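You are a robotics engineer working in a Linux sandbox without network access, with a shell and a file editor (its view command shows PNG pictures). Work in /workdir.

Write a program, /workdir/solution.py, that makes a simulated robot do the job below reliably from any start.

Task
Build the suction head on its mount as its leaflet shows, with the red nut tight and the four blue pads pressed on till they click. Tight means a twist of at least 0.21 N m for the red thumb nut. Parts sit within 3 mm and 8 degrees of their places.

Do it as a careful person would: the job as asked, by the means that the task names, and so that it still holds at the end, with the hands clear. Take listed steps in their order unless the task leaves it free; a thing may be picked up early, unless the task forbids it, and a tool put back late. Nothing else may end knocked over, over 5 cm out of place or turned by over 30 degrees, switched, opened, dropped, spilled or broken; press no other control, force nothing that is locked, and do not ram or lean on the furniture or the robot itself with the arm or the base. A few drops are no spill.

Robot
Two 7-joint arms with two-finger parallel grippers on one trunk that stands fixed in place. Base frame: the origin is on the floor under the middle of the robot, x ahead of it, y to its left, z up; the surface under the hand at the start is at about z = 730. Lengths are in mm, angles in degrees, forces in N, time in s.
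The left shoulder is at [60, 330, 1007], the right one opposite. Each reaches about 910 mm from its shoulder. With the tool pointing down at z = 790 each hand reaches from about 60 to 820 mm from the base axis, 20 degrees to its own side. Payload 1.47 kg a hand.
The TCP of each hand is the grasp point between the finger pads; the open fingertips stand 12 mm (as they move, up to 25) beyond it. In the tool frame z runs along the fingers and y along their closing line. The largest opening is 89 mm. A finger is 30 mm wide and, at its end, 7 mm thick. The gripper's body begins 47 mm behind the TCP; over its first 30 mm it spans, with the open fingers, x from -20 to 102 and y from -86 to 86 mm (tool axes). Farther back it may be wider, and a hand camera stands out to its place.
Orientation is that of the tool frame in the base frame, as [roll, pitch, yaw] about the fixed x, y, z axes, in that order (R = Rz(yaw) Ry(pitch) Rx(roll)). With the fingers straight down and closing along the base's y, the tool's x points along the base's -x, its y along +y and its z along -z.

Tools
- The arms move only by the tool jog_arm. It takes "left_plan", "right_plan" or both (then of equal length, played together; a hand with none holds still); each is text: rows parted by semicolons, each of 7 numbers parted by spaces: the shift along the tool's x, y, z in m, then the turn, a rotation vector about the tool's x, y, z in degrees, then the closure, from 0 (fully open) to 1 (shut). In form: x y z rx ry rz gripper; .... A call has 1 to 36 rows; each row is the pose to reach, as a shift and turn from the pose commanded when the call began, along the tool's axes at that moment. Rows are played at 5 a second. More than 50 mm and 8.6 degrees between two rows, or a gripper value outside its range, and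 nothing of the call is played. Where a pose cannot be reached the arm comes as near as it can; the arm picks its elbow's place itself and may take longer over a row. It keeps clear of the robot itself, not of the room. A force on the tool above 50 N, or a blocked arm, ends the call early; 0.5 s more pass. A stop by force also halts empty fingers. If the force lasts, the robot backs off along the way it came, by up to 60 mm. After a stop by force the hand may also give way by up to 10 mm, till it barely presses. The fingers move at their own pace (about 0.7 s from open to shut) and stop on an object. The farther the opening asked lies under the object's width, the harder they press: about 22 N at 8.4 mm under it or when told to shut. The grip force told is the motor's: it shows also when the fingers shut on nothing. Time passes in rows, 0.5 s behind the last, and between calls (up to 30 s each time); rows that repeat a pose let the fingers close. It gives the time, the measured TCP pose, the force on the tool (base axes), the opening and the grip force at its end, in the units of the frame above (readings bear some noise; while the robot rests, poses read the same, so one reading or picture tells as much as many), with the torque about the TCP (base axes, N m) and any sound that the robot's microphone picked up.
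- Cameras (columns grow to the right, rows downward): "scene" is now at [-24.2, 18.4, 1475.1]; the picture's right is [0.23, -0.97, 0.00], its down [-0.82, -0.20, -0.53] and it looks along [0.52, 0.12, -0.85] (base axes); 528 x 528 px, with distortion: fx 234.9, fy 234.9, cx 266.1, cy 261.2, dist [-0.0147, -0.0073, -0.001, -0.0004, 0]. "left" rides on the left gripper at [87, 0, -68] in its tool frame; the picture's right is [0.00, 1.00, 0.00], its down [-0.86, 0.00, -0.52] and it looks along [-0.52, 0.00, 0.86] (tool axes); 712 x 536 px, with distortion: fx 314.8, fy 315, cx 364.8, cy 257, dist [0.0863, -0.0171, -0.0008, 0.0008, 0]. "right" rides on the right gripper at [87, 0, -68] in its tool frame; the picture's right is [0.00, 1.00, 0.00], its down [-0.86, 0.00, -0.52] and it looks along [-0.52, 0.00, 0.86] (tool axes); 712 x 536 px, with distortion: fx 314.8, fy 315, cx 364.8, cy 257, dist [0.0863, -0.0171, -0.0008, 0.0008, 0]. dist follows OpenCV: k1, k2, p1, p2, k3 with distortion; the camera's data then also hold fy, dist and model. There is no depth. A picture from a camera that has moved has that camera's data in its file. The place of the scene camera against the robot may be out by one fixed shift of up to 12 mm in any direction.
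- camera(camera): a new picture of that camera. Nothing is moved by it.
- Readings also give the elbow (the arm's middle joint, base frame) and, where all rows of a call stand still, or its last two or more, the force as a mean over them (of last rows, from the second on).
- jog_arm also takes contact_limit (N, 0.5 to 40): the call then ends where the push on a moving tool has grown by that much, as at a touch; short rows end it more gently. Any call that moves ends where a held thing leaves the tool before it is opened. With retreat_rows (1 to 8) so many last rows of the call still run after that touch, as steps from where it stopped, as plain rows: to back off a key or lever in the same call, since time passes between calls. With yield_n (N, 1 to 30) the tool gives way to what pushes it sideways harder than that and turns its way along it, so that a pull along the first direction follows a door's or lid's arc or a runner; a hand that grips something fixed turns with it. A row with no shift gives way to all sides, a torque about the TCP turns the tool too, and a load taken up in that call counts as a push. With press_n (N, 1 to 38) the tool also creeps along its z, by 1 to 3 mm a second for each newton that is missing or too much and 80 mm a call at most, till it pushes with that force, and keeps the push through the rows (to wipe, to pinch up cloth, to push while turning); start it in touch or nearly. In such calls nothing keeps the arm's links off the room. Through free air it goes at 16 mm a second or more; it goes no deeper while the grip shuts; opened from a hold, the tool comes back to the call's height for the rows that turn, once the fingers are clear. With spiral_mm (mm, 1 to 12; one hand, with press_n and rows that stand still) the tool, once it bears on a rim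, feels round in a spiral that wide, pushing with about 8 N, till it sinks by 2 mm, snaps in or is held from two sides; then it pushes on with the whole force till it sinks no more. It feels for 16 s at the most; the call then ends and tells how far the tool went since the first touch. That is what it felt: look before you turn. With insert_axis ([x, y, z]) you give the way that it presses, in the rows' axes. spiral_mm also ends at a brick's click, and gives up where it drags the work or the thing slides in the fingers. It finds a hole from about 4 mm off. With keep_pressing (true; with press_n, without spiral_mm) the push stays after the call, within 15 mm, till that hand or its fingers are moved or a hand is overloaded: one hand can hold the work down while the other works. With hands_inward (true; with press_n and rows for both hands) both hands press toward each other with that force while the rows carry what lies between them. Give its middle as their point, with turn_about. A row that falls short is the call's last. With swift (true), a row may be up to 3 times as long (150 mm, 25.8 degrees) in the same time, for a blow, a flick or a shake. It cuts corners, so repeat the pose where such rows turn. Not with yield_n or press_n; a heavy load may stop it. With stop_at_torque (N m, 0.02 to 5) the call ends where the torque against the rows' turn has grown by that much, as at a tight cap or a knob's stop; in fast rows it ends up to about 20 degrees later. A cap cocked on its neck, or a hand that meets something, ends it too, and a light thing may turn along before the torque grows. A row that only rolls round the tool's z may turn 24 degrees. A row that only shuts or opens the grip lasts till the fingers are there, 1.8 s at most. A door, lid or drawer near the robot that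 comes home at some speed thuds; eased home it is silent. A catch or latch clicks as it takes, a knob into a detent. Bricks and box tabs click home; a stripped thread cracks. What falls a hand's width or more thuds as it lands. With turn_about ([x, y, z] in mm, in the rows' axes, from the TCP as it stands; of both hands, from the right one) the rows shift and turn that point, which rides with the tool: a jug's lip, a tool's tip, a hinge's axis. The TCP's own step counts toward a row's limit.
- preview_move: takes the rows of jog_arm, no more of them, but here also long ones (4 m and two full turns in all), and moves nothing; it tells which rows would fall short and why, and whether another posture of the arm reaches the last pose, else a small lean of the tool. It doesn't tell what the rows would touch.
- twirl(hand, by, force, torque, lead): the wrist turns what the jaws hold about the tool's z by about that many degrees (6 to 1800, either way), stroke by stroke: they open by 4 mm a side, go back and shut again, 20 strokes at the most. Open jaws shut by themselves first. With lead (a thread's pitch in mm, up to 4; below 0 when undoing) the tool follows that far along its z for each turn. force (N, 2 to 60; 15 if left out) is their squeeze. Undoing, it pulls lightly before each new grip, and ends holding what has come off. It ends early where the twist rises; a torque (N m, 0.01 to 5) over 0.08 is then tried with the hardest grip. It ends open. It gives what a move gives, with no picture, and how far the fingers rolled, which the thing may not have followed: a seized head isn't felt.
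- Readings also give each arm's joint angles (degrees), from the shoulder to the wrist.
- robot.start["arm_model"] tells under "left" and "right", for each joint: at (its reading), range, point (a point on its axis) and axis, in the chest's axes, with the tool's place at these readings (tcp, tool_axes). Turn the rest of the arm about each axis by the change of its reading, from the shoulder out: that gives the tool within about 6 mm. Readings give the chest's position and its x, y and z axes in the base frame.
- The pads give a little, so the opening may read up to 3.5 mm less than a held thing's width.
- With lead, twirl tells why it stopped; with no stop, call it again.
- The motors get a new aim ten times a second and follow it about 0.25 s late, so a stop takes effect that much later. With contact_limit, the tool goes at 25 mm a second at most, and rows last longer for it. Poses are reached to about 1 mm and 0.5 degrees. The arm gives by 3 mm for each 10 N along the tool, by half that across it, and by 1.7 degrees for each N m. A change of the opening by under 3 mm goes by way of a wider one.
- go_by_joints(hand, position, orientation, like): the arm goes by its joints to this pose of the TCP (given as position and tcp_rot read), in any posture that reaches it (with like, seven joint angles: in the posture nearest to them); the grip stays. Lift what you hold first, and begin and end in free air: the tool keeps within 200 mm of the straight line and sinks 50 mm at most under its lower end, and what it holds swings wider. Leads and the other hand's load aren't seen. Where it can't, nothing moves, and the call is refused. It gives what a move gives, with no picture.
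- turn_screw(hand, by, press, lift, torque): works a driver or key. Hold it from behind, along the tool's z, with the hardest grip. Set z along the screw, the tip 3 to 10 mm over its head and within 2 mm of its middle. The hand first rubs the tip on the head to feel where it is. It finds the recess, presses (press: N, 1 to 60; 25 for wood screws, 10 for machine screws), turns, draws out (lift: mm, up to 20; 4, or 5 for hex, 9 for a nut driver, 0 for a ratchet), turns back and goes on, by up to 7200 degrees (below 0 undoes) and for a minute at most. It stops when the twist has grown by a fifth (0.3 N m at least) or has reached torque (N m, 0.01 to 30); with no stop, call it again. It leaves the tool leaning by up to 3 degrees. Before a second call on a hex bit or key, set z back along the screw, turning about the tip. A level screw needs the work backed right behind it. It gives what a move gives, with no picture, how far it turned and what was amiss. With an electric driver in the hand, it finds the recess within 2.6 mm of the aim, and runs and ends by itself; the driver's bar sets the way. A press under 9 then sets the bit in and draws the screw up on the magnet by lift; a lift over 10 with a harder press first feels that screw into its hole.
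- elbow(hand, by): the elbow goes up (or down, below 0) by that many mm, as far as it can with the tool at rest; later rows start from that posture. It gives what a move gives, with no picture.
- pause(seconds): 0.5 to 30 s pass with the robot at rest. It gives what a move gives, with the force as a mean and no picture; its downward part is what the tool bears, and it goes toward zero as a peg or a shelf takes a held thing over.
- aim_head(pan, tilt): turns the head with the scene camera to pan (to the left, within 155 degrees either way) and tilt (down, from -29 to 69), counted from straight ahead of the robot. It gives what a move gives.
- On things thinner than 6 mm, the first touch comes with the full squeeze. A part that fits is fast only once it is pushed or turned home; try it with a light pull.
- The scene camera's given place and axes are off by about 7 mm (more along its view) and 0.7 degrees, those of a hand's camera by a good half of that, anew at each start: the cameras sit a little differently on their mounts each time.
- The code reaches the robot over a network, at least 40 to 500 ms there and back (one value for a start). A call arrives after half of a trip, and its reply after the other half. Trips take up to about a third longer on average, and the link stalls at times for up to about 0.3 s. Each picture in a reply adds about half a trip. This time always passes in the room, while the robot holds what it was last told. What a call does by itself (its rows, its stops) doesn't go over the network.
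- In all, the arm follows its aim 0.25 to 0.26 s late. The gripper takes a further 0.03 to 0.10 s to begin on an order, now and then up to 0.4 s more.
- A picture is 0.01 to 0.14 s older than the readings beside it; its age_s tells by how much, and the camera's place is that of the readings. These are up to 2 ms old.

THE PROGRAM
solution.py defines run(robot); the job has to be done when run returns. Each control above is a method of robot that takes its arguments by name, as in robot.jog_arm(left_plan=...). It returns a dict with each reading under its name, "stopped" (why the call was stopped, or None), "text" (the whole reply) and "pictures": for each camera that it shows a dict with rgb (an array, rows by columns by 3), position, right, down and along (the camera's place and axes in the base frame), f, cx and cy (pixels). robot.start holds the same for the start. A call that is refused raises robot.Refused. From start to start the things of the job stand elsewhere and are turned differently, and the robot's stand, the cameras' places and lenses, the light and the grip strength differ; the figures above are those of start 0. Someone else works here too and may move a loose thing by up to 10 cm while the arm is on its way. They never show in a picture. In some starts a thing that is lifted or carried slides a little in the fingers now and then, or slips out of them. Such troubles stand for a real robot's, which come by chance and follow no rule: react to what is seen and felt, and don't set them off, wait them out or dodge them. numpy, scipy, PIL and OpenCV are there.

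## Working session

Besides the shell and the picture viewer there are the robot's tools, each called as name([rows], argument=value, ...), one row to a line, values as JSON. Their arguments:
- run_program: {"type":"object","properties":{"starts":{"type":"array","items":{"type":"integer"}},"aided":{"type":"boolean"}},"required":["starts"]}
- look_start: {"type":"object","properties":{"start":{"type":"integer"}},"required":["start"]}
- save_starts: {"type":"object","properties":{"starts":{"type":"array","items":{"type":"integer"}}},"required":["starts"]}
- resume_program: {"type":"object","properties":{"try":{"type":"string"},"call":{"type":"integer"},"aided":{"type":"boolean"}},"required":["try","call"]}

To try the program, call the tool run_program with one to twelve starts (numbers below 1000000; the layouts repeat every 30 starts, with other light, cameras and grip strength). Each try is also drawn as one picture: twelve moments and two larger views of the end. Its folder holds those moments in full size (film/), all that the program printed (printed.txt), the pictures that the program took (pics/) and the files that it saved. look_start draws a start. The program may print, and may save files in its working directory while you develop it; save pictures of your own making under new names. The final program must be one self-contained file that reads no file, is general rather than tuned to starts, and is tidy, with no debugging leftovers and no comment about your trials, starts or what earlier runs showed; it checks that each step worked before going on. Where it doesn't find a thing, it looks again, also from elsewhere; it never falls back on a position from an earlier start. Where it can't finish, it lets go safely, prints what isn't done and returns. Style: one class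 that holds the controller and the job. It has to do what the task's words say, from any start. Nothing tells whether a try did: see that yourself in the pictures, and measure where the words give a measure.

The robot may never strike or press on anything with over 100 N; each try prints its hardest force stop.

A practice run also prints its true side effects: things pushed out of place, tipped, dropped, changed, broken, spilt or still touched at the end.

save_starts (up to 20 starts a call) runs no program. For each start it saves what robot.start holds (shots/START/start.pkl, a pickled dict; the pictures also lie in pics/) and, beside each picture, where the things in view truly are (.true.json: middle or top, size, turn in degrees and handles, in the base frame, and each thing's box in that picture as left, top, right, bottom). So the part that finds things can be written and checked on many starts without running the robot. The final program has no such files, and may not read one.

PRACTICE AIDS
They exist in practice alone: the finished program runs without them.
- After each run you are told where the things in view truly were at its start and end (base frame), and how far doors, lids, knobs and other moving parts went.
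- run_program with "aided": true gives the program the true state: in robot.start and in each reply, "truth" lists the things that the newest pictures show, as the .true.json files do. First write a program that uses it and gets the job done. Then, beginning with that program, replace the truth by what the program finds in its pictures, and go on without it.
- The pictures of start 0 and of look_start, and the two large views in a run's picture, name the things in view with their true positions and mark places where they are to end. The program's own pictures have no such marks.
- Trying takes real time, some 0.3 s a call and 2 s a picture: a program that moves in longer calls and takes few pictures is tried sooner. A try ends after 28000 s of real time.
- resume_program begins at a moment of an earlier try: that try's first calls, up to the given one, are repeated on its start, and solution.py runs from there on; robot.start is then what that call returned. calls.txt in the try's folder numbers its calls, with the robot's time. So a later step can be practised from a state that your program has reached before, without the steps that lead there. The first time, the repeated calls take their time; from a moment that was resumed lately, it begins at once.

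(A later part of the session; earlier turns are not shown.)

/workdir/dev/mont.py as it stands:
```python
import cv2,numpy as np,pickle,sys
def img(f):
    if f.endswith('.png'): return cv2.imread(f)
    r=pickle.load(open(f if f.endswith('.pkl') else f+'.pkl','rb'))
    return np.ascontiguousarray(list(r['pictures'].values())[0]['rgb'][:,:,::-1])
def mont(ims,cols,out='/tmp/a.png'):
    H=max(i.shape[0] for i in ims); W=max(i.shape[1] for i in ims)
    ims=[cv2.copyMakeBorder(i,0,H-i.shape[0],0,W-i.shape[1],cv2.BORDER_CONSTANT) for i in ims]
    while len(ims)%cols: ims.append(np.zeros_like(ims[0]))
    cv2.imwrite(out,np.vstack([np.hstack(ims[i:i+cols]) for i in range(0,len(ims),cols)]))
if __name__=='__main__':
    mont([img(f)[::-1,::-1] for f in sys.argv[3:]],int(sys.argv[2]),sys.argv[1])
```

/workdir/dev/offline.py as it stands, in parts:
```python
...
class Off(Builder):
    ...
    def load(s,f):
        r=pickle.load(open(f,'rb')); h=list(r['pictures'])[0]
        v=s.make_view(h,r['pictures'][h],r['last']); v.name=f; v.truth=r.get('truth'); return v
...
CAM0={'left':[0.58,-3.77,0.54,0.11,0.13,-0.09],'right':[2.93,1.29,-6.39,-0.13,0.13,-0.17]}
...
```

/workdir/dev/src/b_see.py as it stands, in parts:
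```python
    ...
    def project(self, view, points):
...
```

View /workdir/runs/016_start0/pics/230_left.png

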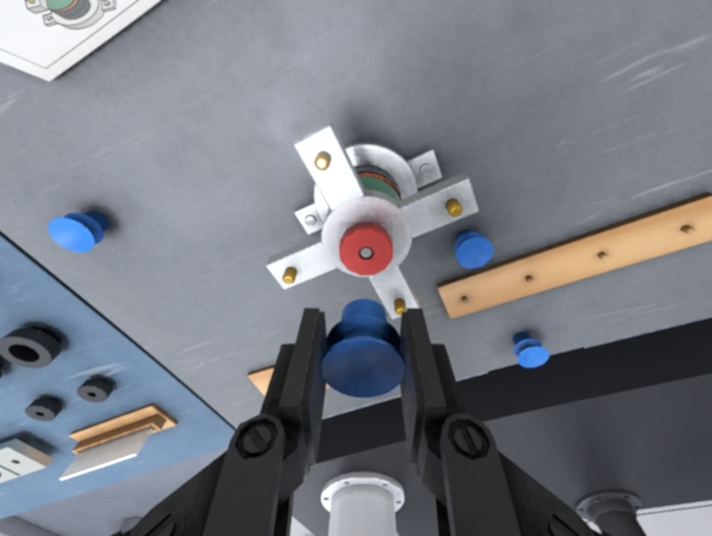

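```bash
cd /workdir && grep -rn -i "rolled\|twist" runs/*/printed.txt | cut -c1-330 | tail -14; sed -n 80,100p runs/009_start0/solution.py; cat runs/008_start0/printed.txt | cut -c1-260 | tail -32
```

```text
runs/009_start0/printed.txt:29:      ['fingers rolled: 1070.0', 'strokes: 7']
runs/009_start0/printed.txt:32:      ['fingers rolled: 900.0', 'strokes: 6']
runs/009_start0/printed.txt:35:      ['fingers rolled: 234.0', 'strokes: 5', 'stopped: the twist at the wrist rose to the torque asked for']
runs/012_start0/printed.txt:2:      ['fingers rolled: 200.0', 'strokes: 3']
    b.go(h,hold=5,press_n=10,spiral_mm=3); b.snap(h,'x_on'); b.tru('cross')
    b.go(h,d=[0,0,3],hold=2)
    b.go(h,g=clo(80),hold=2); b.go(h,[*M,920],quiet=True); b.snap(h,'x_done'); b.tru('cross')
    N=[413.7,182.1]
    b.go(h,[*N,900],38+30,g=clo(50),quiet=True)
    b.at(h,[*N,795]); b.snap(h,'n_above')
    b.at(h,[*N,758],step=15)
    b.go(h,g=1,hold=3)
    b.go(h,[*N,880],hold=3); b.snap(h,'n_lift'); b.tru('nut')
    b.go(h,[*M,880],45,quiet=True); b.at(h,[*M,862]); b.snap(h,'n_over'); b.tru('nut')
    b.go(h,d=[0,0,-16],step=2,contact_limit=4); b.tru('nut'); b.snap(h,'n_on')
    for i in range(3):
        b.last=robot.twirl(hand=h,by=1800,lead=1.25,torque=0.3); b.show(h,'twirl'); b.sync(h); b.snap(h,f'n_tw{i}'); b.tru('nut')
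   truth [([427.0, 332.0, 884.0], 171.0, 0), ([587.0, 113.0, 745.0], -97.0, 0)]
l at [495.1 128.1 864.4] at [495.4, 127.0, 864.3] [179.8, 0.0, -40.0] F [-0.8, -0.2, 0.2] T [0.02, 0.0, 0.01] w 43.3 20.6 j7 -9.1 t 99.6
   truth [([495.0, 127.0, 848.0], 171.0, 0), ([587.0, 113.0, 745.0], -97.0, 0)]
l to [495.6 124.8 793.7] -40.0 0 at [494.7, 126.5, 797.9] [179.9, 0.0, -40.0] F [-0.2, 1.0, 1.3] T [0.04, -0.03, 0.02] w 43.3 21.1 j7 -4.1 t 104.0
      ["stopped in row 18 (left hand): the force on the tool changed by as much as was asked; the commanded pose now lies on the row's line, as far along as the tool got"]
   truth [([494.0, 127.0, 782.0], 171.0, 0), ([587.0, 113.0, 745.0], -97.0, 0)]
l to [494.7 126.5 797.9] -40.0 0 at [495.0, 125.6, 797.9] [179.9, 0.0, -40.0] F [-0.9, -0.2, -0.5] T [0.02, -0.06, -0.02] w 65.9 0.1 j7 -4.0 t 105.2
   truth [([494.0, 127.0, 782.0], 171.0, 0), ([587.0, 113.0, 745.0], -97.0, 0)]
l at [586.8 112.7 799.9] at [587.2, 112.8, 799.8] [179.7, -0.1, -130.1] F [-0.2, -0.2, 0.2] T [0.04, 0.0, 0.02] w 76.0 0.0 j7 -90.0 t 113.1
l at [586.8 112.7 759.9] at [587.5, 112.6, 760.2] [179.7, -0.1, -130.1] F [0.7, -0.5, 0.7] T [-0.03, 0.0, -0.01] w 76.0 0.0 j7 -88.3 t 116.7
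l to [586.6 114.2 759.3] -130.0 0 at [586.9, 112.6, 759.1] [179.7, -0.1, -130.1] F [0.4, -0.2, 0.0] T [-0.03, -0.05, -0.01] w 52.8 21.9 j7 -88.2 t 118.5
l to [586.8 112.7 900. ] -130.0 0 at [588.1, 112.1, 899.6] [179.7, -0.1, -130.1] F [-0.3, 0.2, -0.3] T [-0.03, -0.03, 0.01] w 52.8 22.0 j7 -94.3 t 120.5
   truth [([588.0, 112.0, 885.0], -97.0, 0)]
l at [495.1 128.1 862.9] at [495.9, 128.2, 862.8] [179.7, -0.1, -130.1] F [0.2, 0.1, -0.4] T [0.02, 0.0, 0.02] w 52.8 22.3 j7 -95.8 t 125.1
   truth [([496.0, 129.0, 849.0], -97.0, 0)]
l to [494.5 129.7 793.2] -130.0 0 at [494.8, 128.1, 796.0] [179.7, -0.1, -130.1] F [0.3, -0.5, 0.6] T [-0.02, 0.01, 0.0] w 52.8 21.4 j7 -89.3 t 129.7
      ["stopped in row 18 (left hand): the force on the tool changed by as much as was asked; the commanded pose now lies on the row's line, as far along as the tool got"]
   truth [([495.0, 128.0, 782.0], -97.0, 0)]
l to [494.8 128.1 796. ] -130.1 0 at [494.4, 129.0, 797.0] [-179.9, 0.0, -130.1] F [0.7, -0.4, -0.1] T [0.03, 0.0, -0.02] w 76.7 0.0 j7 -89.5 t 130.9
   truth [([495.0, 128.0, 782.0], -97.0, 0)]
l at [322.  311.  808.4] at [323.1, 311.3, 807.9] [179.9, -0.1, -4.0] F [0.0, -0.1, 0.9] T [-0.01, 0.02, -0.01] w 76.7 0.0 j7 -23.9 t 139.7
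l at [322.  311.  768.4] at [321.8, 310.9, 768.9] [179.9, -0.1, -4.0] F [0.3, -0.3, 0.3] T [-0.03, 0.03, 0.0] w 76.7 0.0 j7 -22.2 t 143.2
l to [322.2 310.7 769.9] -4.0 0 at [321.8, 310.9, 768.9] [179.9, -0.1, -4.0] F [-0.6, -0.3, 0.0] T [0.01, -0.03, 0.0] w 54.1 22.4 j7 -22.2 t 145.0
l to [322. 311. 900.] -4.0 0 at [321.1, 312.7, 898.8] [179.9, -0.1, -4.0] F [-0.9, 0.1, -0.4] T [0.03, -0.01, -0.01] w 54.1 22.0 j7 -23.8 t 146.8
   truth [([321.0, 313.0, 879.0], -94.0, 1), ([495.0, 127.0, 764.0], -93.0, 0), ([319.0, 266.0, 741.0], -94.0, 0)]
l at [495.1 128.1 855.4] at [495.3, 128.3, 854.7] [-179.9, -0.1, -3.9] F [0.2, -0.2, 0.1] T [0.02, -0.03, -0.03] w 54.1 21.7 j7 1.9 t 153.6
   truth [([495.0, 128.0, 835.0], -93.0, 0), ([495.0, 127.0, 764.0], -93.0, 0), ([319.0, 266.0, 741.0], -94.0, 0)]
l to [496.8 127.6 814.6] -4.0 0 at [496.0, 128.4, 819.8] [-179.9, -0.1, -3.9] F [-1.1, -0.7, 0.7] T [0.01, 0.0, 0.01] w 54.1 22.4 j7 -2.0 t 156.5
      ["stopped in row 10 (left hand): the force on the tool changed by as much as was asked; the commanded pose now lies on the row's line, as far along as the tool got"]
   truth [([496.0, 129.0, 800.0], -93.0, 0), ([495.0, 127.0, 764.0], -93.0, 0), ([319.0, 266.0, 741.0], -94.0, 0)]
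l to [496.  128.4 819.8] -3.9 0 at [496.2, 127.6, 819.6] [-179.8, -0.1, -3.9] F [-0.6, -0.4, 0.6] T [0.01, 0.03, 0.0] w 76.0 0.1 j7 -2.0 t 157.7
   truth [([496.0, 129.0, 799.0], -93.0, 0), ([495.0, 127.0, 764.0], -93.0, 0), ([319.0, 266.0, 741.0], -94.0, 0)]
```

```bash
cd /workdir && python3 - <<'E'
import pickle
r=pickle.load(open('runs/016_start0/v025.pkl','rb'))
print(r['last'])
print(r['truth'] if not isinstance(r['truth'],list) else r['truth'][0])
E
python3 dev/layouts.py | cut -c1-220
```

```text
{'stopped': None, 't': 430.3, 'left_position': [496.0, 73.8, 841.4], 'left_tcp_rot': [-179.8, -0.3, -25.1], 'left_contact_force': [-1.7, -6.5, 20.0], 'left_wrist_torque': [-0.03, -0.04, -0.02], 'left_grip_width': 29.5, 'left_grasp_force': 22.3, 'left_joint angles': [-23.1, 28.6, 58.0, 117.2, -31.7, 51.0, 27.4], 'left_elbow': [228.2, 353.0, 1252.9], 'right_position': [400.0, -495.7, 1005.3], 'right_tcp_rot': [-179.9, 0.0, -25.6], 'right_contact_force': [0.0, 0.0, 0.6], 'right_wrist_torque': [-0.02, -0.01, 0.01], 'right_grip_width': 49.5, 'right_grasp_force': 0.2, 'right_joint angles': [-3.2, -20.2, -20.0, 129.6, -7.1, 69.7, 6.0], 'right_elbow': [5.1, -343.7, 1300.6], "left joints allow a turn about the tool's z of": [220.0, -160.0], 'chest position': [-0.5, -0.2, 1007.0], 'chest axes': [[1.0, 0.0, 0.0004], [0.0, 1.0, 0.0002], [-0.0004, -0.0002, 1.0]], 'head pan, tilt': [13.3, 57.8]}
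{'name': 'black coupling', 'centre': [495.0, 128.0, 785.0], 'size': [56.0, 56.0, 86.0], 'yaw': -88.0, 'tilt': 0, 'foot_top_z': [742.0, 828.0]}
0 [495. 128.] {'l': 480, 'r': 632} 530 relay [] near [('sleeve', 93), ('nut', 97)] []
1 [495.  28.] {'l': 530, 'r': 563} 576 relay [] near [('filter', 98)] []
2 [495.  78.] {'l': 503, 'r': 596} 551 relay [] near [('pad', 97), ('pad', 97)] []
3 [495.  78.] {'l': 503, 'r': 596} 551 relay [] near [('filter', 76)] []
4 [595.  78.] {'l': 591, 'r': 673} 642 relay [('filter', 690, 690)] near [('pad', 95)] []
5 [645.  78.] {'l': 637, 'r': 713} 688 relay [('coupling', 720, 720), ('sleeve', 722, 722), ('cross', 760, 678), ('pad', 796, 614)] near [('coupling', 84)] []
6 [595. -22.] {'l': 640, 'r': 617} 666 relay [('nut', 712, 712)] near [('pad', 74)] []
7 [495.  78.] {'l': 503, 'r': 596} 551 relay [] near [('nut', 60)] []
8 [495. -72.] {'l': 592, 'r': 506} 554 relay [] near [('filter', 66)] []
9 [595.  28.] {'l': 614, 'r': 644} 663 relay [] near [] []
10 [545. -22.] {'l': 599, 'r': 575} 622 relay [] near [('pad', 89), ('pad', 91)] []
11 [495.  28.] {'l': 530, 'r': 563} 576 relay [] near [('filter', 64)] []
12 [495. -22.] {'l': 560, 'r': 533} 579 relay [] near [('nut', 57)] []
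13 [595.  28.] {'l': 614, 'r': 644} 663 relay [('pad', 703, 703), ('pad', 700, 700)] near [('filter', 83)] []
14 [595. 128.] {'l': 572, 'r': 704} 624 relay [] near [] []
15 [595. -72.] {'l': 669, 'r': 594} 644 relay [] near [('filter', 73)] []
16 [645.  78.] {'l': 637, 'r': 713} 688 relay [('cross', 707, 669), ('pad', 795, 618), ('pad', 703, 470)] near [] []
17 [495. -22.] {'l': 560, 'r': 533} 579 relay [] near [] []
18 [495. -72.] {'l': 592, 'r': 506} 554 relay [] near [] []
19 [545. -72.] {'l': 630, 'r': 549} 598 relay [] near [('pad', 86), ('pad', 60)] [('pad', 180)]
20 [495.  28.] {'l': 530, 'r': 563} 576 relay [] near [('pad', 71)] []
21 [545. -22.] {'l': 599, 'r': 575} 622 relay [] near [('sleeve', 92), ('nut', 76), ('pad', 97)] []
22 [495.  28.] {'l': 530, 'r': 563} 576 relay [] near [('coupling', 88), ('sleeve', 83), ('pad', 89)] []
23 [545. -22.] {'l': 599, 'r': 575} 622 relay [] near [('pad', 94), ('pad', 67)] []
24 [495.  78.] {'l': 503, 'r': 596} 551 relay [] near [('pad', 95), ('pad', 77)] []
25 [595. -72.] {'l': 669, 'r': 594} 644 relay [] near [('filter', 99), ('sleeve', 94), ('nut', 75)] []
26 [545. -22.] {'l': 599, 'r': 575} 622 relay [] near [('coupling', 88), ('pad', 90)] []
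27 [595.  28.] {'l': 614, 'r': 644} 663 relay [] near [('sleeve', 79)] []
28 [495. -72.] {'l': 592, 'r': 506} 554 relay [] near [('nut', 87)] []
29 [545. 128.] {'l': 525, 'r': 667} 577 relay [] near [('pad', 96), ('pad', 75)] []
```

```bash
cd /workdir && head -8 runs/012_start0/printed.txt | cut -c1-400; grep -n "twirl" runs/012_start0/solution.py; sed -n 18,36p runs/009_start0/printed.txt | cut -c1-300; grep -n "grasp_force" -r start0 shots/*/pics/*.json | head -2; python3 - <<'E'
import pickle
s=pickle.load(open('/workdir/shots/0/start.pkl','rb'))
print([k for k in s])
E
```

```text
r twirl at [494.0, 127.7, 845.0] [180.0, 0.0, 11.5] F [0.0, -0.1, 0.3] T [-0.01, -0.04, 0.0] w 48.1 0.1 j7 38.6 t 407.9
      ['fingers rolled: 200.0', 'strokes: 3']
   truth nut [([495.0, 128.0, 821.0], -42.0, 0)] 
   truth cross [([495.0, 127.0, 813.0], 177.0, 0)] 
r at [419.3  63.1 764.6] at [419.2, 62.7, 764.3] [179.9, 0.1, 20.0] F [0.1, 0.1, -0.1] T [0.0, 0.02, -0.06] w 50.2 0.1 j7 33.4 t 414.5
r to [419.2  62.7 764.3] 20.0 0 at [419.2, 62.5, 764.4] [-179.6, 0.0, 20.0] F [-0.2, 0.3, 0.0] T [0.03, -0.01, -0.02] w 29.0 22.0 j7 32.9 t 415.9
   truth suction pad [([420.0, 62.0, 744.0], -110.0, 2)] [ 0.6  0.9 20.4]
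r to [419.3  63.1 900. ] 20.0 0 at [419.0, 62.0, 898.3] [-180.0, 0.1, 19.9] F [-0.1, 0.6, -0.5] T [0.01, -0.01, -0.01] w 29.0 21.6 j7 30.6 t 417.7
71:    b.last=robot.twirl(hand=h,by=200,lead=1.25,torque=0.42); b.show(h,'twirl'); b.sync(h); b.tru('nut'); b.grip[h]=clo(50)
r at [413.7 182.1 795. ] at [414.2, 182.9, 795.3] [-179.9, 0.0, 67.4] F [1.1, 0.2, 0.9] T [0.0, 0.02, 0.04] w 49.8 0.0 j7 -4.3 t 214.5
r at [413.7 182.1 758. ] at [415.1, 181.6, 759.3] [-180.0, 0.1, 67.4] F [-0.8, 1.1, -0.7] T [-0.02, -0.01, 0.03] w 49.2 0.0 j7 -3.8 t 218.2
r to [414.8 184.  761.5] 68.0 0 at [416.2, 182.2, 761.0] [179.8, 0.0, 67.4] F [1.1, 0.1, 2.1] T [-0.02, -0.04, 0.0] w 32.2 22.1 j7 -3.8 t 219.8
r to [413.7 182.1 880. ] 68.0 0 at [414.2, 181.9, 878.7] [179.9, 0.1, 67.4] F [-0.2, 0.4, 0.2] T [0.0, -0.04, 0.01] w 32.2 21.7 j7 -5.5 t 221.6
   truth [([414.0, 181.0, 856.0], 38.0, 1), ([410.0, 502.0, 737.0], 90.0, 0)]
r at [495.1 128.1 862. ] at [495.7, 127.5, 861.5] [-180.0, -0.1, 44.6] F [0.6, 0.0, 0.0] T [0.0, 0.0, 0.0] w 31.9 22.1 j7 6.4 t 226.2
   truth [([495.0, 127.0, 838.0], 24.0, 1), ([410.0, 502.0, 737.0], 90.0, 0)]
r to [494.7 128.8 847.8] 45.0 0 at [495.4, 128.2, 851.8] [179.9, -0.4, 44.6] F [-0.7, 0.9, 0.7] T [-0.01, -0.02, 0.02] w 31.3 21.8 j7 6.7 t 228.6
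      ["stopped in row 8 (right hand): the force on the tool changed by as much as was asked; the commanded pose now lies on the row's line, as far along as the tool got"]
   truth [([495.0, 128.0, 829.0], 25.0, 0), ([410.0, 502.0, 737.0], 90.0, 0)]
r twirl at [495.5, 127.5, 848.0] [179.4, 0.1, -125.6] F [0.4, 0.0, 0.1] T [0.0, -0.01, -0.01] w 47.3 0.2 j7 164.6 t 292.1
      ['fingers rolled: 1070.0', 'strokes: 7']
   truth [([495.0, 128.0, 825.0], 38.0, 0), ([410.0, 502.0, 737.0], 90.0, 0)]
r twirl at [495.1, 127.7, 845.4] [-179.3, 0.4, -125.9] F [0.0, 0.4, -0.6] T [0.01, 0.0, -0.03] w 47.3 0.1 j7 165.8 t 353.5
      ['fingers rolled: 900.0', 'strokes: 6']
   truth [([495.0, 128.0, 822.0], -141.0, 0), ([410.0, 502.0, 737.0], 90.0, 0)]
r twirl at [495.0, 127.8, 844.9] [179.4, -1.0, 40.2] F [-0.1, -0.3, 0.2] T [0.0, 0.01, 0.0] w 46.3 0.0 j7 12.7 t 396.4
      ['fingers rolled: 234.0', 'strokes: 5', 'stopped: the twist at the wrist rose to the torque asked for']
   truth [([495.0, 128.0, 821.0], -29.0, 0), ([410.0, 502.0, 737.0], 90.0, 0)]
['stopped', 'text', 't', 'left_position', 'left_tcp_rot', 'left_contact_force', 'left_wrist_torque', 'left_grip_width', 'left_grasp_force', 'left_joint angles', 'left_elbow', 'right_position', 'right_tcp_rot', 'right_contact_force', 'right_wrist_torque', 'right_grip_width', 'right_grasp_force', 'right_joint angles', 'right_elbow', 'chest position', 'chest axes', 'head pan, tilt', 'pictures', 'arm_model']
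```

```bash
cd /workdir && for r in 006 007; do echo == $r; cut -c1-220 runs/${r}_start0/printed.txt | head -40; ls runs/${r}_start0 | tr '\n' ' '; done
```

```text
== 006
r to [ 300. -400. 1030.] 179.9 -0 at [299.2, -398.7, 1028.9] [179.9, 0.1, 179.9] F [0.1, 0.4, -1.2] T [-0.01, -0.03, -0.01] w 88.7 0.0 j7 -167.3 t 2.7
l to [486.5 168.8 904.2] 106.4 0 at [484.4, 169.9, 904.6] [179.9, 0.0, 106.6] F [-0.5, -0.4, -0.1] T [0.02, 0.02, 0.01] w 88.9 0.1 j7 128.2 t 5.7
l to [481.9 110.1 864.8] 66.4 20 at [481.8, 108.9, 866.2] [-179.9, -20.0, 66.4] F [0.9, 0.9, -0.3] T [0.02, 0.01, 0.0] w 88.9 0.0 j7 125.6 t 8.1
l to [514.6 147.7 886.3] 21.4 0 at [514.6, 147.3, 886.2] [179.8, -0.2, 21.6] F [0.1, 0.9, 0.2] T [0.01, -0.01, -0.05] w 88.9 0.0 j7 53.5 t 10.6
l to [456.3 156.9 901.5] -23.6 25 at [456.2, 157.6, 901.2] [179.9, -24.7, -23.6] F [-0.4, -0.6, -0.2] T [0.0, 0.0, -0.02] w 88.9 0.1 j7 -19.8 t 13.1
l to [454.1 157.9 821.5] -23.6 25 at [454.6, 158.6, 819.8] [-179.9, -24.9, -23.6] F [-0.5, 0.4, 0.7] T [0.01, 0.01, 0.0] w 88.9 0.1 j7 9.0 t 15.1
l to [496.1 137.2 850.6] -68.6 0 at [496.2, 136.6, 851.7] [-179.9, -0.2, -68.5] F [0.3, -0.3, 0.4] T [-0.02, 0.01, -0.01] w 88.9 0.0 j7 -33.5 t 17.7
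l to [512.1 179.2 881.5] -113.6 25 at [511.8, 179.4, 881.1] [-179.8, -25.2, -113.5] F [-0.1, 0.0, 0.7] T [0.02, -0.01, 0.0] w 88.9 0.0 j7 -105.7 t 20.2
l to [431.  108.2 890.8] -153.6 -15 at [430.7, 107.8, 891.6] [179.9, 15.0, -153.5] F [-0.1, -0.1, 0.3] T [0.01, 0.02, -0.02] w 88.9 0.0 j7 -120.2 t 22.9
l to [431.  108.2 940.8] -153.6 -15 at [431.3, 108.2, 940.1] [-180.0, 15.0, -153.5] F [-0.3, 0.8, 0.0] T [-0.03, 0.0, 0.0] w 88.9 0.2 j7 -125.1 t 24.1
l to [ 300.  450. 1030.] 0.0 0 at [300.1, 450.1, 1030.7] [-179.9, -0.2, 0.0] F [0.5, -0.8, 0.0] T [0.03, 0.02, -0.03] w 88.9 0.1 j7 -50.0 t 28.7
r to [465.  141.5 904.2] 177.2 0 at [462.7, 139.5, 905.4] [-179.9, 0.1, 177.5] F [0.2, 0.1, 0.3] T [0.01, 0.03, 0.01] w 88.7 0.0 j7 -131.4 t 32.2
r to [519.  117.8 864.8] 137.2 20 at [519.1, 117.8, 865.6] [179.9, -20.0, 137.4] F [0.1, -0.2, 0.7] T [0.04, 0.0, 0.01] w 88.7 0.1 j7 -112.1 t 34.6
r to [494.2 161.  886.3] 92.2 0 at [494.1, 161.5, 886.1] [-180.0, -0.3, 92.3] F [-0.8, -0.6, -0.1] T [0.01, 0.0, 0.01] w 88.7 0.1 j7 -52.7 t 37.1
r to [466.3 109.  901.5] 47.2 25 at [466.7, 108.8, 901.8] [179.9, -24.9, 47.3] F [0.7, -0.9, -0.1] T [-0.02, -0.01, 0.01] w 88.7 0.0 j7 -17.2 t 39.6
r to [464.7 107.2 821.5] 47.2 25 at [463.8, 106.3, 821.8] [179.9, -24.8, 47.3] F [-0.2, 0.6, 0.7] T [-0.01, -0.04, 0.03] w 88.7 0.0 j7 -28.7 t 41.1
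r to [498.  140.1 850.6] 2.2 0 at [498.1, 139.2, 850.5] [-179.9, -0.1, 2.3] F [-0.3, 0.6, 0.0] T [-0.01, 0.01, -0.04] w 88.7 0.0 j7 28.1 t 43.6
r to [463.6 169.1 881.5] -42.8 25 at [463.5, 169.0, 881.0] [-179.8, -25.3, -43.0] F [0.0, -0.7, -0.4] T [0.01, 0.04, 0.0] w 88.7 0.1 j7 86.7 t 46.2
r to [504.   69.1 890.8] -82.8 -15 at [504.1, 68.8, 890.5] [180.0, 14.9, -82.8] F [-0.3, -0.4, -0.8] T [-0.01, -0.01, 0.02] w 88.7 0.1 j7 90.4 t 48.9
r to [522.9 -38.9 849.4] -60.0 10 at [521.7, -38.5, 849.6] [179.9, -10.0, -60.2] F [0.5, -1.2, -0.4] T [0.0, -0.01, -0.02] w 88.7 0.0 j7 73.5 t 51.0
r to [486.4 -53.  821.5] 0.0 25 at [485.8, -53.7, 821.1] [-179.7, -24.9, -0.2] F [-0.2, -0.1, -0.3] T [-0.01, 0.01, 0.01] w 88.7 0.1 j7 25.5 t 53.7
r to [531.  -63.5 823.8] 90.0 0 at [531.0, -63.0, 823.9] [-179.9, -0.2, 90.0] F [0.2, -0.4, 0.1] T [0.01, -0.01, 0.0] w 88.7 0.0 j7 -70.1 t 57.3
r to [528.9 -49.4 824.4] 120.0 -10 at [528.9, -48.4, 824.1] [-179.9, 9.9, 120.1] F [-0.1, 0.2, -0.1] T [-0.03, -0.01, -0.02] w 88.7 0.1 j7 -86.3 t 59.2
r to [528.9 -49.4 924.4] 120.0 -10 at [529.2, -49.5, 923.8] [180.0, 9.8, 120.1] F [-0.2, -0.5, -0.5] T [-0.02, -0.01, -0.02] w 88.7 0.1 j7 -85.7 t 60.5
r to [528.9 -49.4 924.4] 120.0 -10 at [529.5, -49.3, 924.0] [180.0, 9.8, 120.1] F [-0.2, -0.2, -0.5] T [0.06, -0.03, 0.02] w 52.9 0.1 j7 -85.7 t 61.7
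r to [528.9 -49.4 924.4] 120.0 -10 at [529.5, -49.3, 924.0] [180.0, 9.8, 120.1] F [0.4, -0.1, 0.4] T [0.01, 0.02, 0.02] w 26.7 0.0 j7 -85.7 t 62.8
r to [528.9 -49.4 924.4] 120.0 -10 at [529.5, -49.3, 924.0] [180.0, 9.8, 120.1] F [0.1, 0.1, 0.5] T [-0.02, 0.04, -0.02] w 0.0 18.2 j7 -85.7 t 63.9
calls.txt film film.png g0.pkl g1.pkl g2.pkl left0.pkl left1.pkl left2.pkl left3.pkl left4.pkl left5.pkl left6.pkl left7.pkl pics printed.txt right0.pkl right1.pkl right2.pkl right3.pkl right4.pkl right5.pkl right6.pkl right7.pkl scene.pkl solution.py x0.pkl x1.pkl x2.pkl x3.pkl == 007
r to [ 300. -400. 1030.] 179.9 -0 at [299.2, -398.7, 1028.9] [179.9, 0.1, 179.9] F [0.1, 0.4, -1.2] T [-0.01, -0.03, -0.01] w 88.7 0.0 j7 -167.3 t 2.7
l to [ 466.  400. 1000.] 90.0 0 at [465.4, 399.8, 1001.4] [179.9, -0.2, 90.0] F [-0.5, -0.4, -0.1] T [-0.03, 0.05, -0.02] w 88.9 0.1 j7 76.9 t 5.7
l to [ 466.  400. 1000.] 0.0 0 at [465.9, 399.4, 1000.7] [180.0, -0.1, 0.0] F [0.0, -0.1, 0.3] T [-0.01, -0.01, 0.02] w 88.9 0.1 j7 -11.2 t 8.7
l to [557. 247. 900.] -83.0 0 at [557.6, 246.9, 899.4] [179.8, 0.1, -83.1] F [-0.3, -0.2, 0.1] T [0.02, -0.01, 0.03] w 34.8 0.1 j7 -70.8 t 11.5
l at [557.2 246.8 850. ] at [556.9, 246.8, 850.4] [179.8, 0.1, -82.9] F [-0.5, 0.5, -0.1] T [-0.01, 0.03, -0.01] w 34.8 0.1 j7 -68.6 t 14.9
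l at [557.2 246.8 815. ] at [556.7, 247.2, 815.3] [179.8, 0.1, -82.9] F [0.2, -0.3, -0.2] T [-0.02, 0.01, 0.0] w 34.8 0.0 j7 -67.2 t 18.6
l to [556.7 248.  815.2] -83.0 0 at [557.0, 246.8, 814.7] [179.8, 0.1, -82.9] F [0.4, 1.1, -0.1] T [0.03, 0.0, 0.02] w 9.5 21.9 j7 -67.2 t 20.3
l to [556.7 248.  865.2] -83.0 0 at [556.3, 248.8, 866.0] [179.8, 0.1, -82.9] F [-0.3, -0.1, -2.7] T [0.01, -0.03, 0.0] w 9.5 22.1 j7 -69.4 t 22.0
   truth [([556.0, 248.0, 824.0], -83.0, 0)]
l at [495.1 128.1 850. ] at [495.5, 127.3, 850.2] [-180.0, 0.1, -90.1] F [0.0, 0.2, -1.6] T [0.02, -0.06, -0.02] w 9.5 22.3 j7 -59.8 t 25.9
   truth [([496.0, 127.0, 808.0], -90.0, 0)]
l to [495.1 127.7 820.3] -90.0 0 at [495.6, 127.4, 827.0] [-180.0, 0.1, -90.1] F [-0.4, 1.1, 0.9] T [0.03, 0.03, 0.02] w 9.5 21.7 j7 -58.4 t 28.6
      ["stopped in row 10 (left hand): the force on the tool changed by as much as was asked; the commanded pose now lies on the row's line, as far along as the tool got"]
   truth [([495.0, 127.0, 785.0], -90.0, 0)]
l to [495.6 127.4 827. ] -90.1 -0 at [495.6, 127.6, 826.9] [-179.9, 0.1, -90.1] F [-2.5, 3.1, 7.8] T [0.02, 0.06, 0.0] w 9.5 22.1 j7 -58.4 t 30.4
   truth [([496.0, 127.0, 785.0], -90.0, 0)]
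l to [495.6 127.6 826.9] -90.1 -0 at [495.5, 127.4, 821.6] [-180.0, 0.1, -90.1] F [0.3, -0.3, -0.3] T [-0.02, 0.05, -0.01] w 35.3 0.0 j7 -58.2 t 32.5
l to [495.6 127.6 906.9] -90.1 -0 at [494.2, 126.5, 903.2] [-179.9, 0.1, -90.1] F [0.8, 0.5, 0.5] T [-0.05, 0.0, 0.04] w 35.3 0.1 j7 -62.2 t 33.7
   truth [([495.0, 128.0, 785.0], -90.0, 0)]
l to [317.  221.2 900. ] -4.0 0 at [317.5, 219.8, 894.5] [179.9, -0.1, -3.6] F [0.5, -0.3, -0.2] T [-0.03, -0.01, 0.01] w 75.6 0.1 j7 4.6 t 36.6
l at [317.  221.2 806.9] at [317.6, 221.2, 806.6] [179.9, 0.0, -3.8] F [0.0, 0.6, -0.4] T [-0.01, 0.01, -0.04] w 75.6 0.0 j7 5.3 t 40.1
l at [317.  221.2 766.9] at [317.1, 221.0, 767.3] [179.9, 0.0, -3.8] F [0.6, -0.3, -0.4] T [-0.03, -0.02, 0.0] w 75.6 0.1 j7 8.3 t 43.9
l to [317.9 221.8 772.1] -4.0 0 at [317.1, 221.0, 767.3] [179.9, 0.0, -3.8] F [-0.4, -0.7, 0.2] T [-0.03, 0.0, 0.01] w 54.0 22.2 j7 8.4 t 45.7
l to [317.  221.2 900. ] -4.0 0 at [316.7, 221.3, 897.2] [179.9, 0.0, -3.8] F [-0.4, 0.0, -0.3] T [0.0, -0.01, -0.04] w 54.0 21.4 j7 3.6 t 47.5
   truth [([322.0, 311.0, 748.0], -94.0, 0), ([316.0, 221.0, 879.0], -93.0, 1), ([319.0, 266.0, 741.0], -94.0, 0)]
l to [495.1 128.1 900. ] -4.0 0 at [496.2, 128.5, 893.8] [179.9, 0.0, -3.8] F [-0.4, 0.2, 0.0] T [0.0, -0.02, 0.01] w 54.0 22.0 j7 25.5 t 49.3
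l at [495.1 128.1 856.9] at [495.2, 128.0, 857.6] [179.9, 0.0, -3.8] F [0.4, 0.9, -0.2] T [0.01, 0.0, 0.02] w 54.0 21.9 j7 28.0 t 52.5
   truth [([322.0, 311.0, 748.0], -94.0, 0), ([495.0, 128.0, 839.0], -93.0, 1), ([319.0, 266.0, 741.0], -94.0, 0)]
l to [495.  127.9 783.6] -4.0 0 at [494.7, 127.1, 784.0] [180.0, 0.0, -3.8] F [0.7, 0.4, 1.5] T [0.02, 0.0, -0.01] w 54.0 21.7 j7 34.1 t 57.5
      ["stopped in row 20 (left hand): the force on the tool changed by as much as was asked; the commanded pose now lies on the row's line, as far along as the tool got"]
   truth [([322.0, 311.0, 748.0], -94.0, 0), ([494.0, 127.0, 766.0], -94.0, 1), ([319.0, 266.0, 741.0], -94.0, 0)]
l to [494.7 127.1 784. ] -3.8 0 at [494.7, 126.6, 784.3] [179.9, 0.0, -3.8] F [0.5, -0.1, 0.4] T [0.02, -0.02, 0.0] w 54.0 21.8 j7 34.1 t 58.9
   truth [([322.0, 311.0, 748.0], -94.0, 0), ([494.0, 127.0, 766.0], -94.0, 1), ([319.0, 266.0, 741.0], -94.0, 0)]
l to [494.7 127.1 784. ] -3.8 0 at [494.7, 126.6, 784.2] [179.9, 0.0, -3.8] F [0.3, -0.1, -0.2] T [0.0, -0.01, 0.03] w 75.8 0.2 j7 34.1 t 60.6
l to [495.1 128.1 900. ] -3.8 0 at [495.6, 127.8, 900.1] [179.9, -0.1, -3.8] F [0.3, -0.3, -0.1] T [0.02, 0.01, -0.01] w 75.8 0.1 j7 25.1 t 61.8
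   truth [([322.0, 311.0, 748.0], -94.0, 0), ([494.0, 127.0, 764.0], -93.0, 0), ([319.0, 266.0, 741.0], -94.0, 0)]
c_above.pkl c_done.pkl c_grip.pkl c_lift.pkl c_on.pkl c_over.pkl c_pre.pkl calls.txt film film.png pics printed.txt seal_above.pkl seal_done.pkl seal_lift.pkl seal_on.pkl seal_over.pkl solution.py 
```

```bash
cd /workdir && cat > /tmp/v1.py <<'E'
exec(open('/workdir/dev/offline.py').read())
o=Off(CAM0)
ims=[]
for n in ['c_above','c_pre','c_lift','c_over','c_done','seal_done']:
    v=o.load(f'/workdir/runs/007_start0/{n}.pkl')
    P={'c_above':(557.2,246.8,775),'c_pre':(557.2,246.8,780),'c_lift':(556.5,248,830),'c_over':(495,128,780),'c_done':(495,128,785),'seal_done':(495,128,785)}[n]
    c=o.project(v,np.array([P],float))[0]
    im=cv2.getRectSubPix(v.image.astype(np.uint8),(200,200),tuple(c))
    im=(255*(im/255.)**0.5).astype(np.uint8)
    ims.append(cv2.resize(im[...,::-1],None,fx=2.6,fy=2.6,interpolation=cv2.INTER_CUBIC))
cv2.imwrite('/tmp/m.png',np.vstack([np.hstack(ims[:3]),np.hstack(ims[3:])]))
E
python3 /tmp/v1.py
```

```text
(no output)
```

View /tmp/m.png

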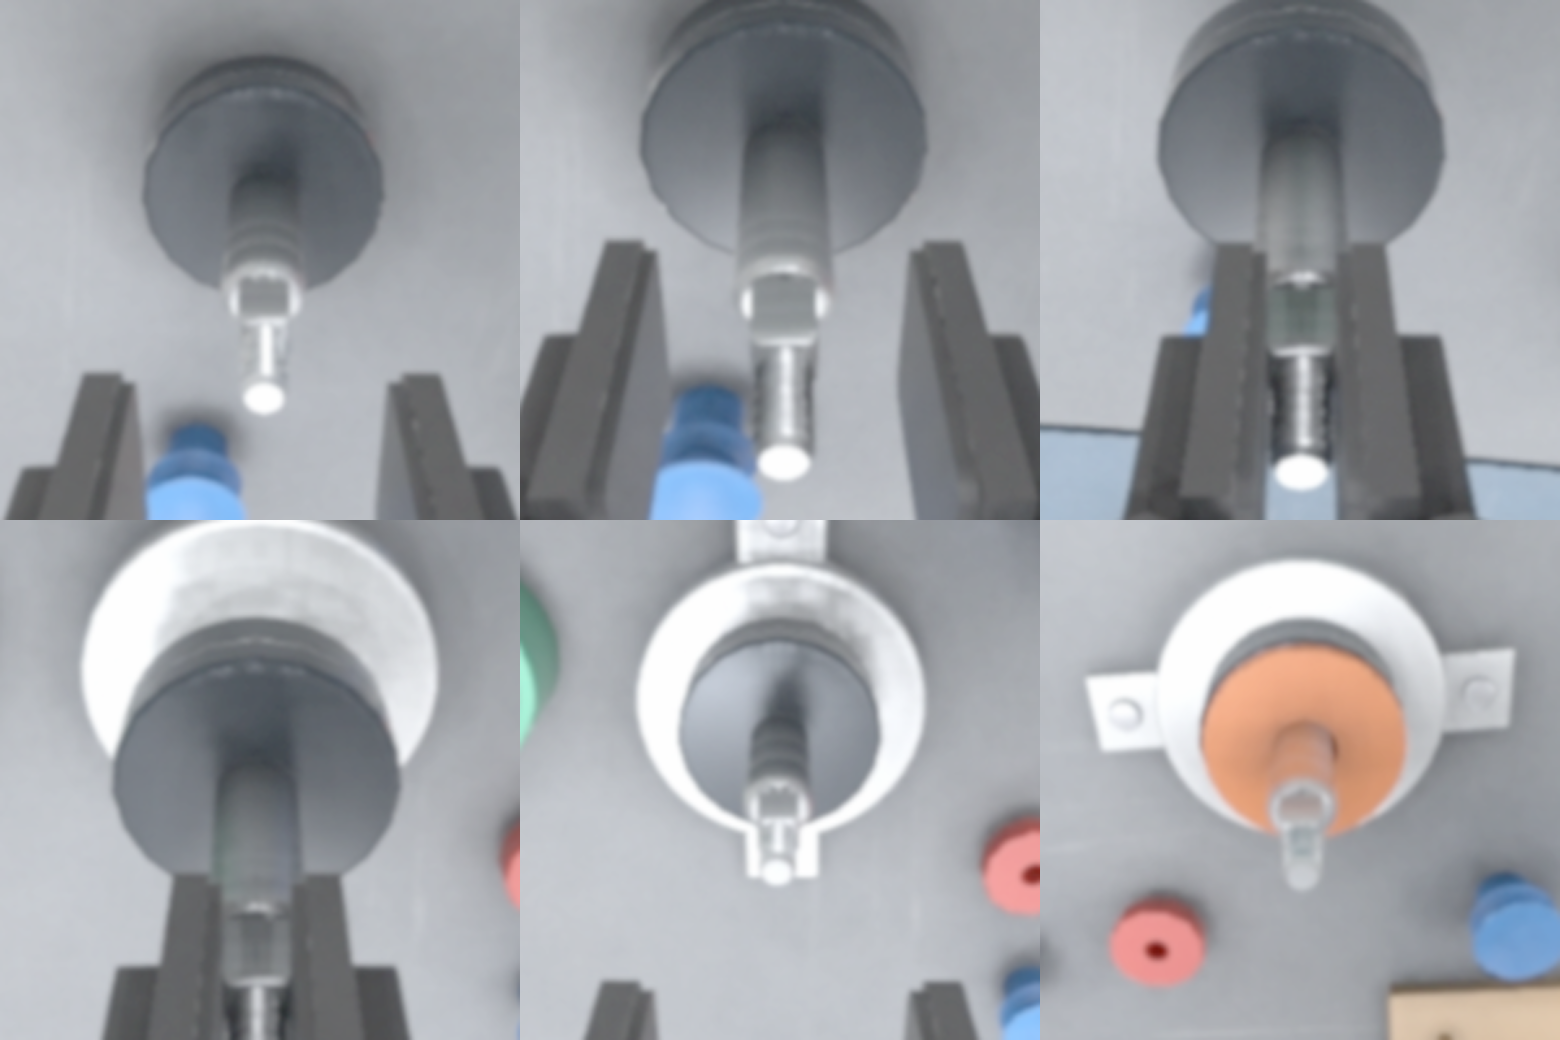

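```bash
cd /workdir && cat > /tmp/v1.py <<'E'
exec(open('/workdir/dev/offline.py').read())
o=Off(CAM0)
ims=[]
for n in ['left2','left4','left5','right2','right4','right5']:
    v=o.load(f'/workdir/runs/006_start0/{n}.pkl')
    c=o.project(v,np.array([(495,128,742)],float))[0]
    im=cv2.getRectSubPix(v.image.astype(np.uint8),(170,170),tuple(c))
    im=(255*(im/255.)**2).astype(np.uint8)
    ims.append(cv2.resize(im[...,::-1],None,fx=2.6,fy=2.6,interpolation=cv2.INTER_CUBIC))
cv2.imwrite('/tmp/m.png',np.vstack([np.hstack(ims[:3]),np.hstack(ims[3:])]))
E
python3 /tmp/v1.py
```

```text
(no output)
```

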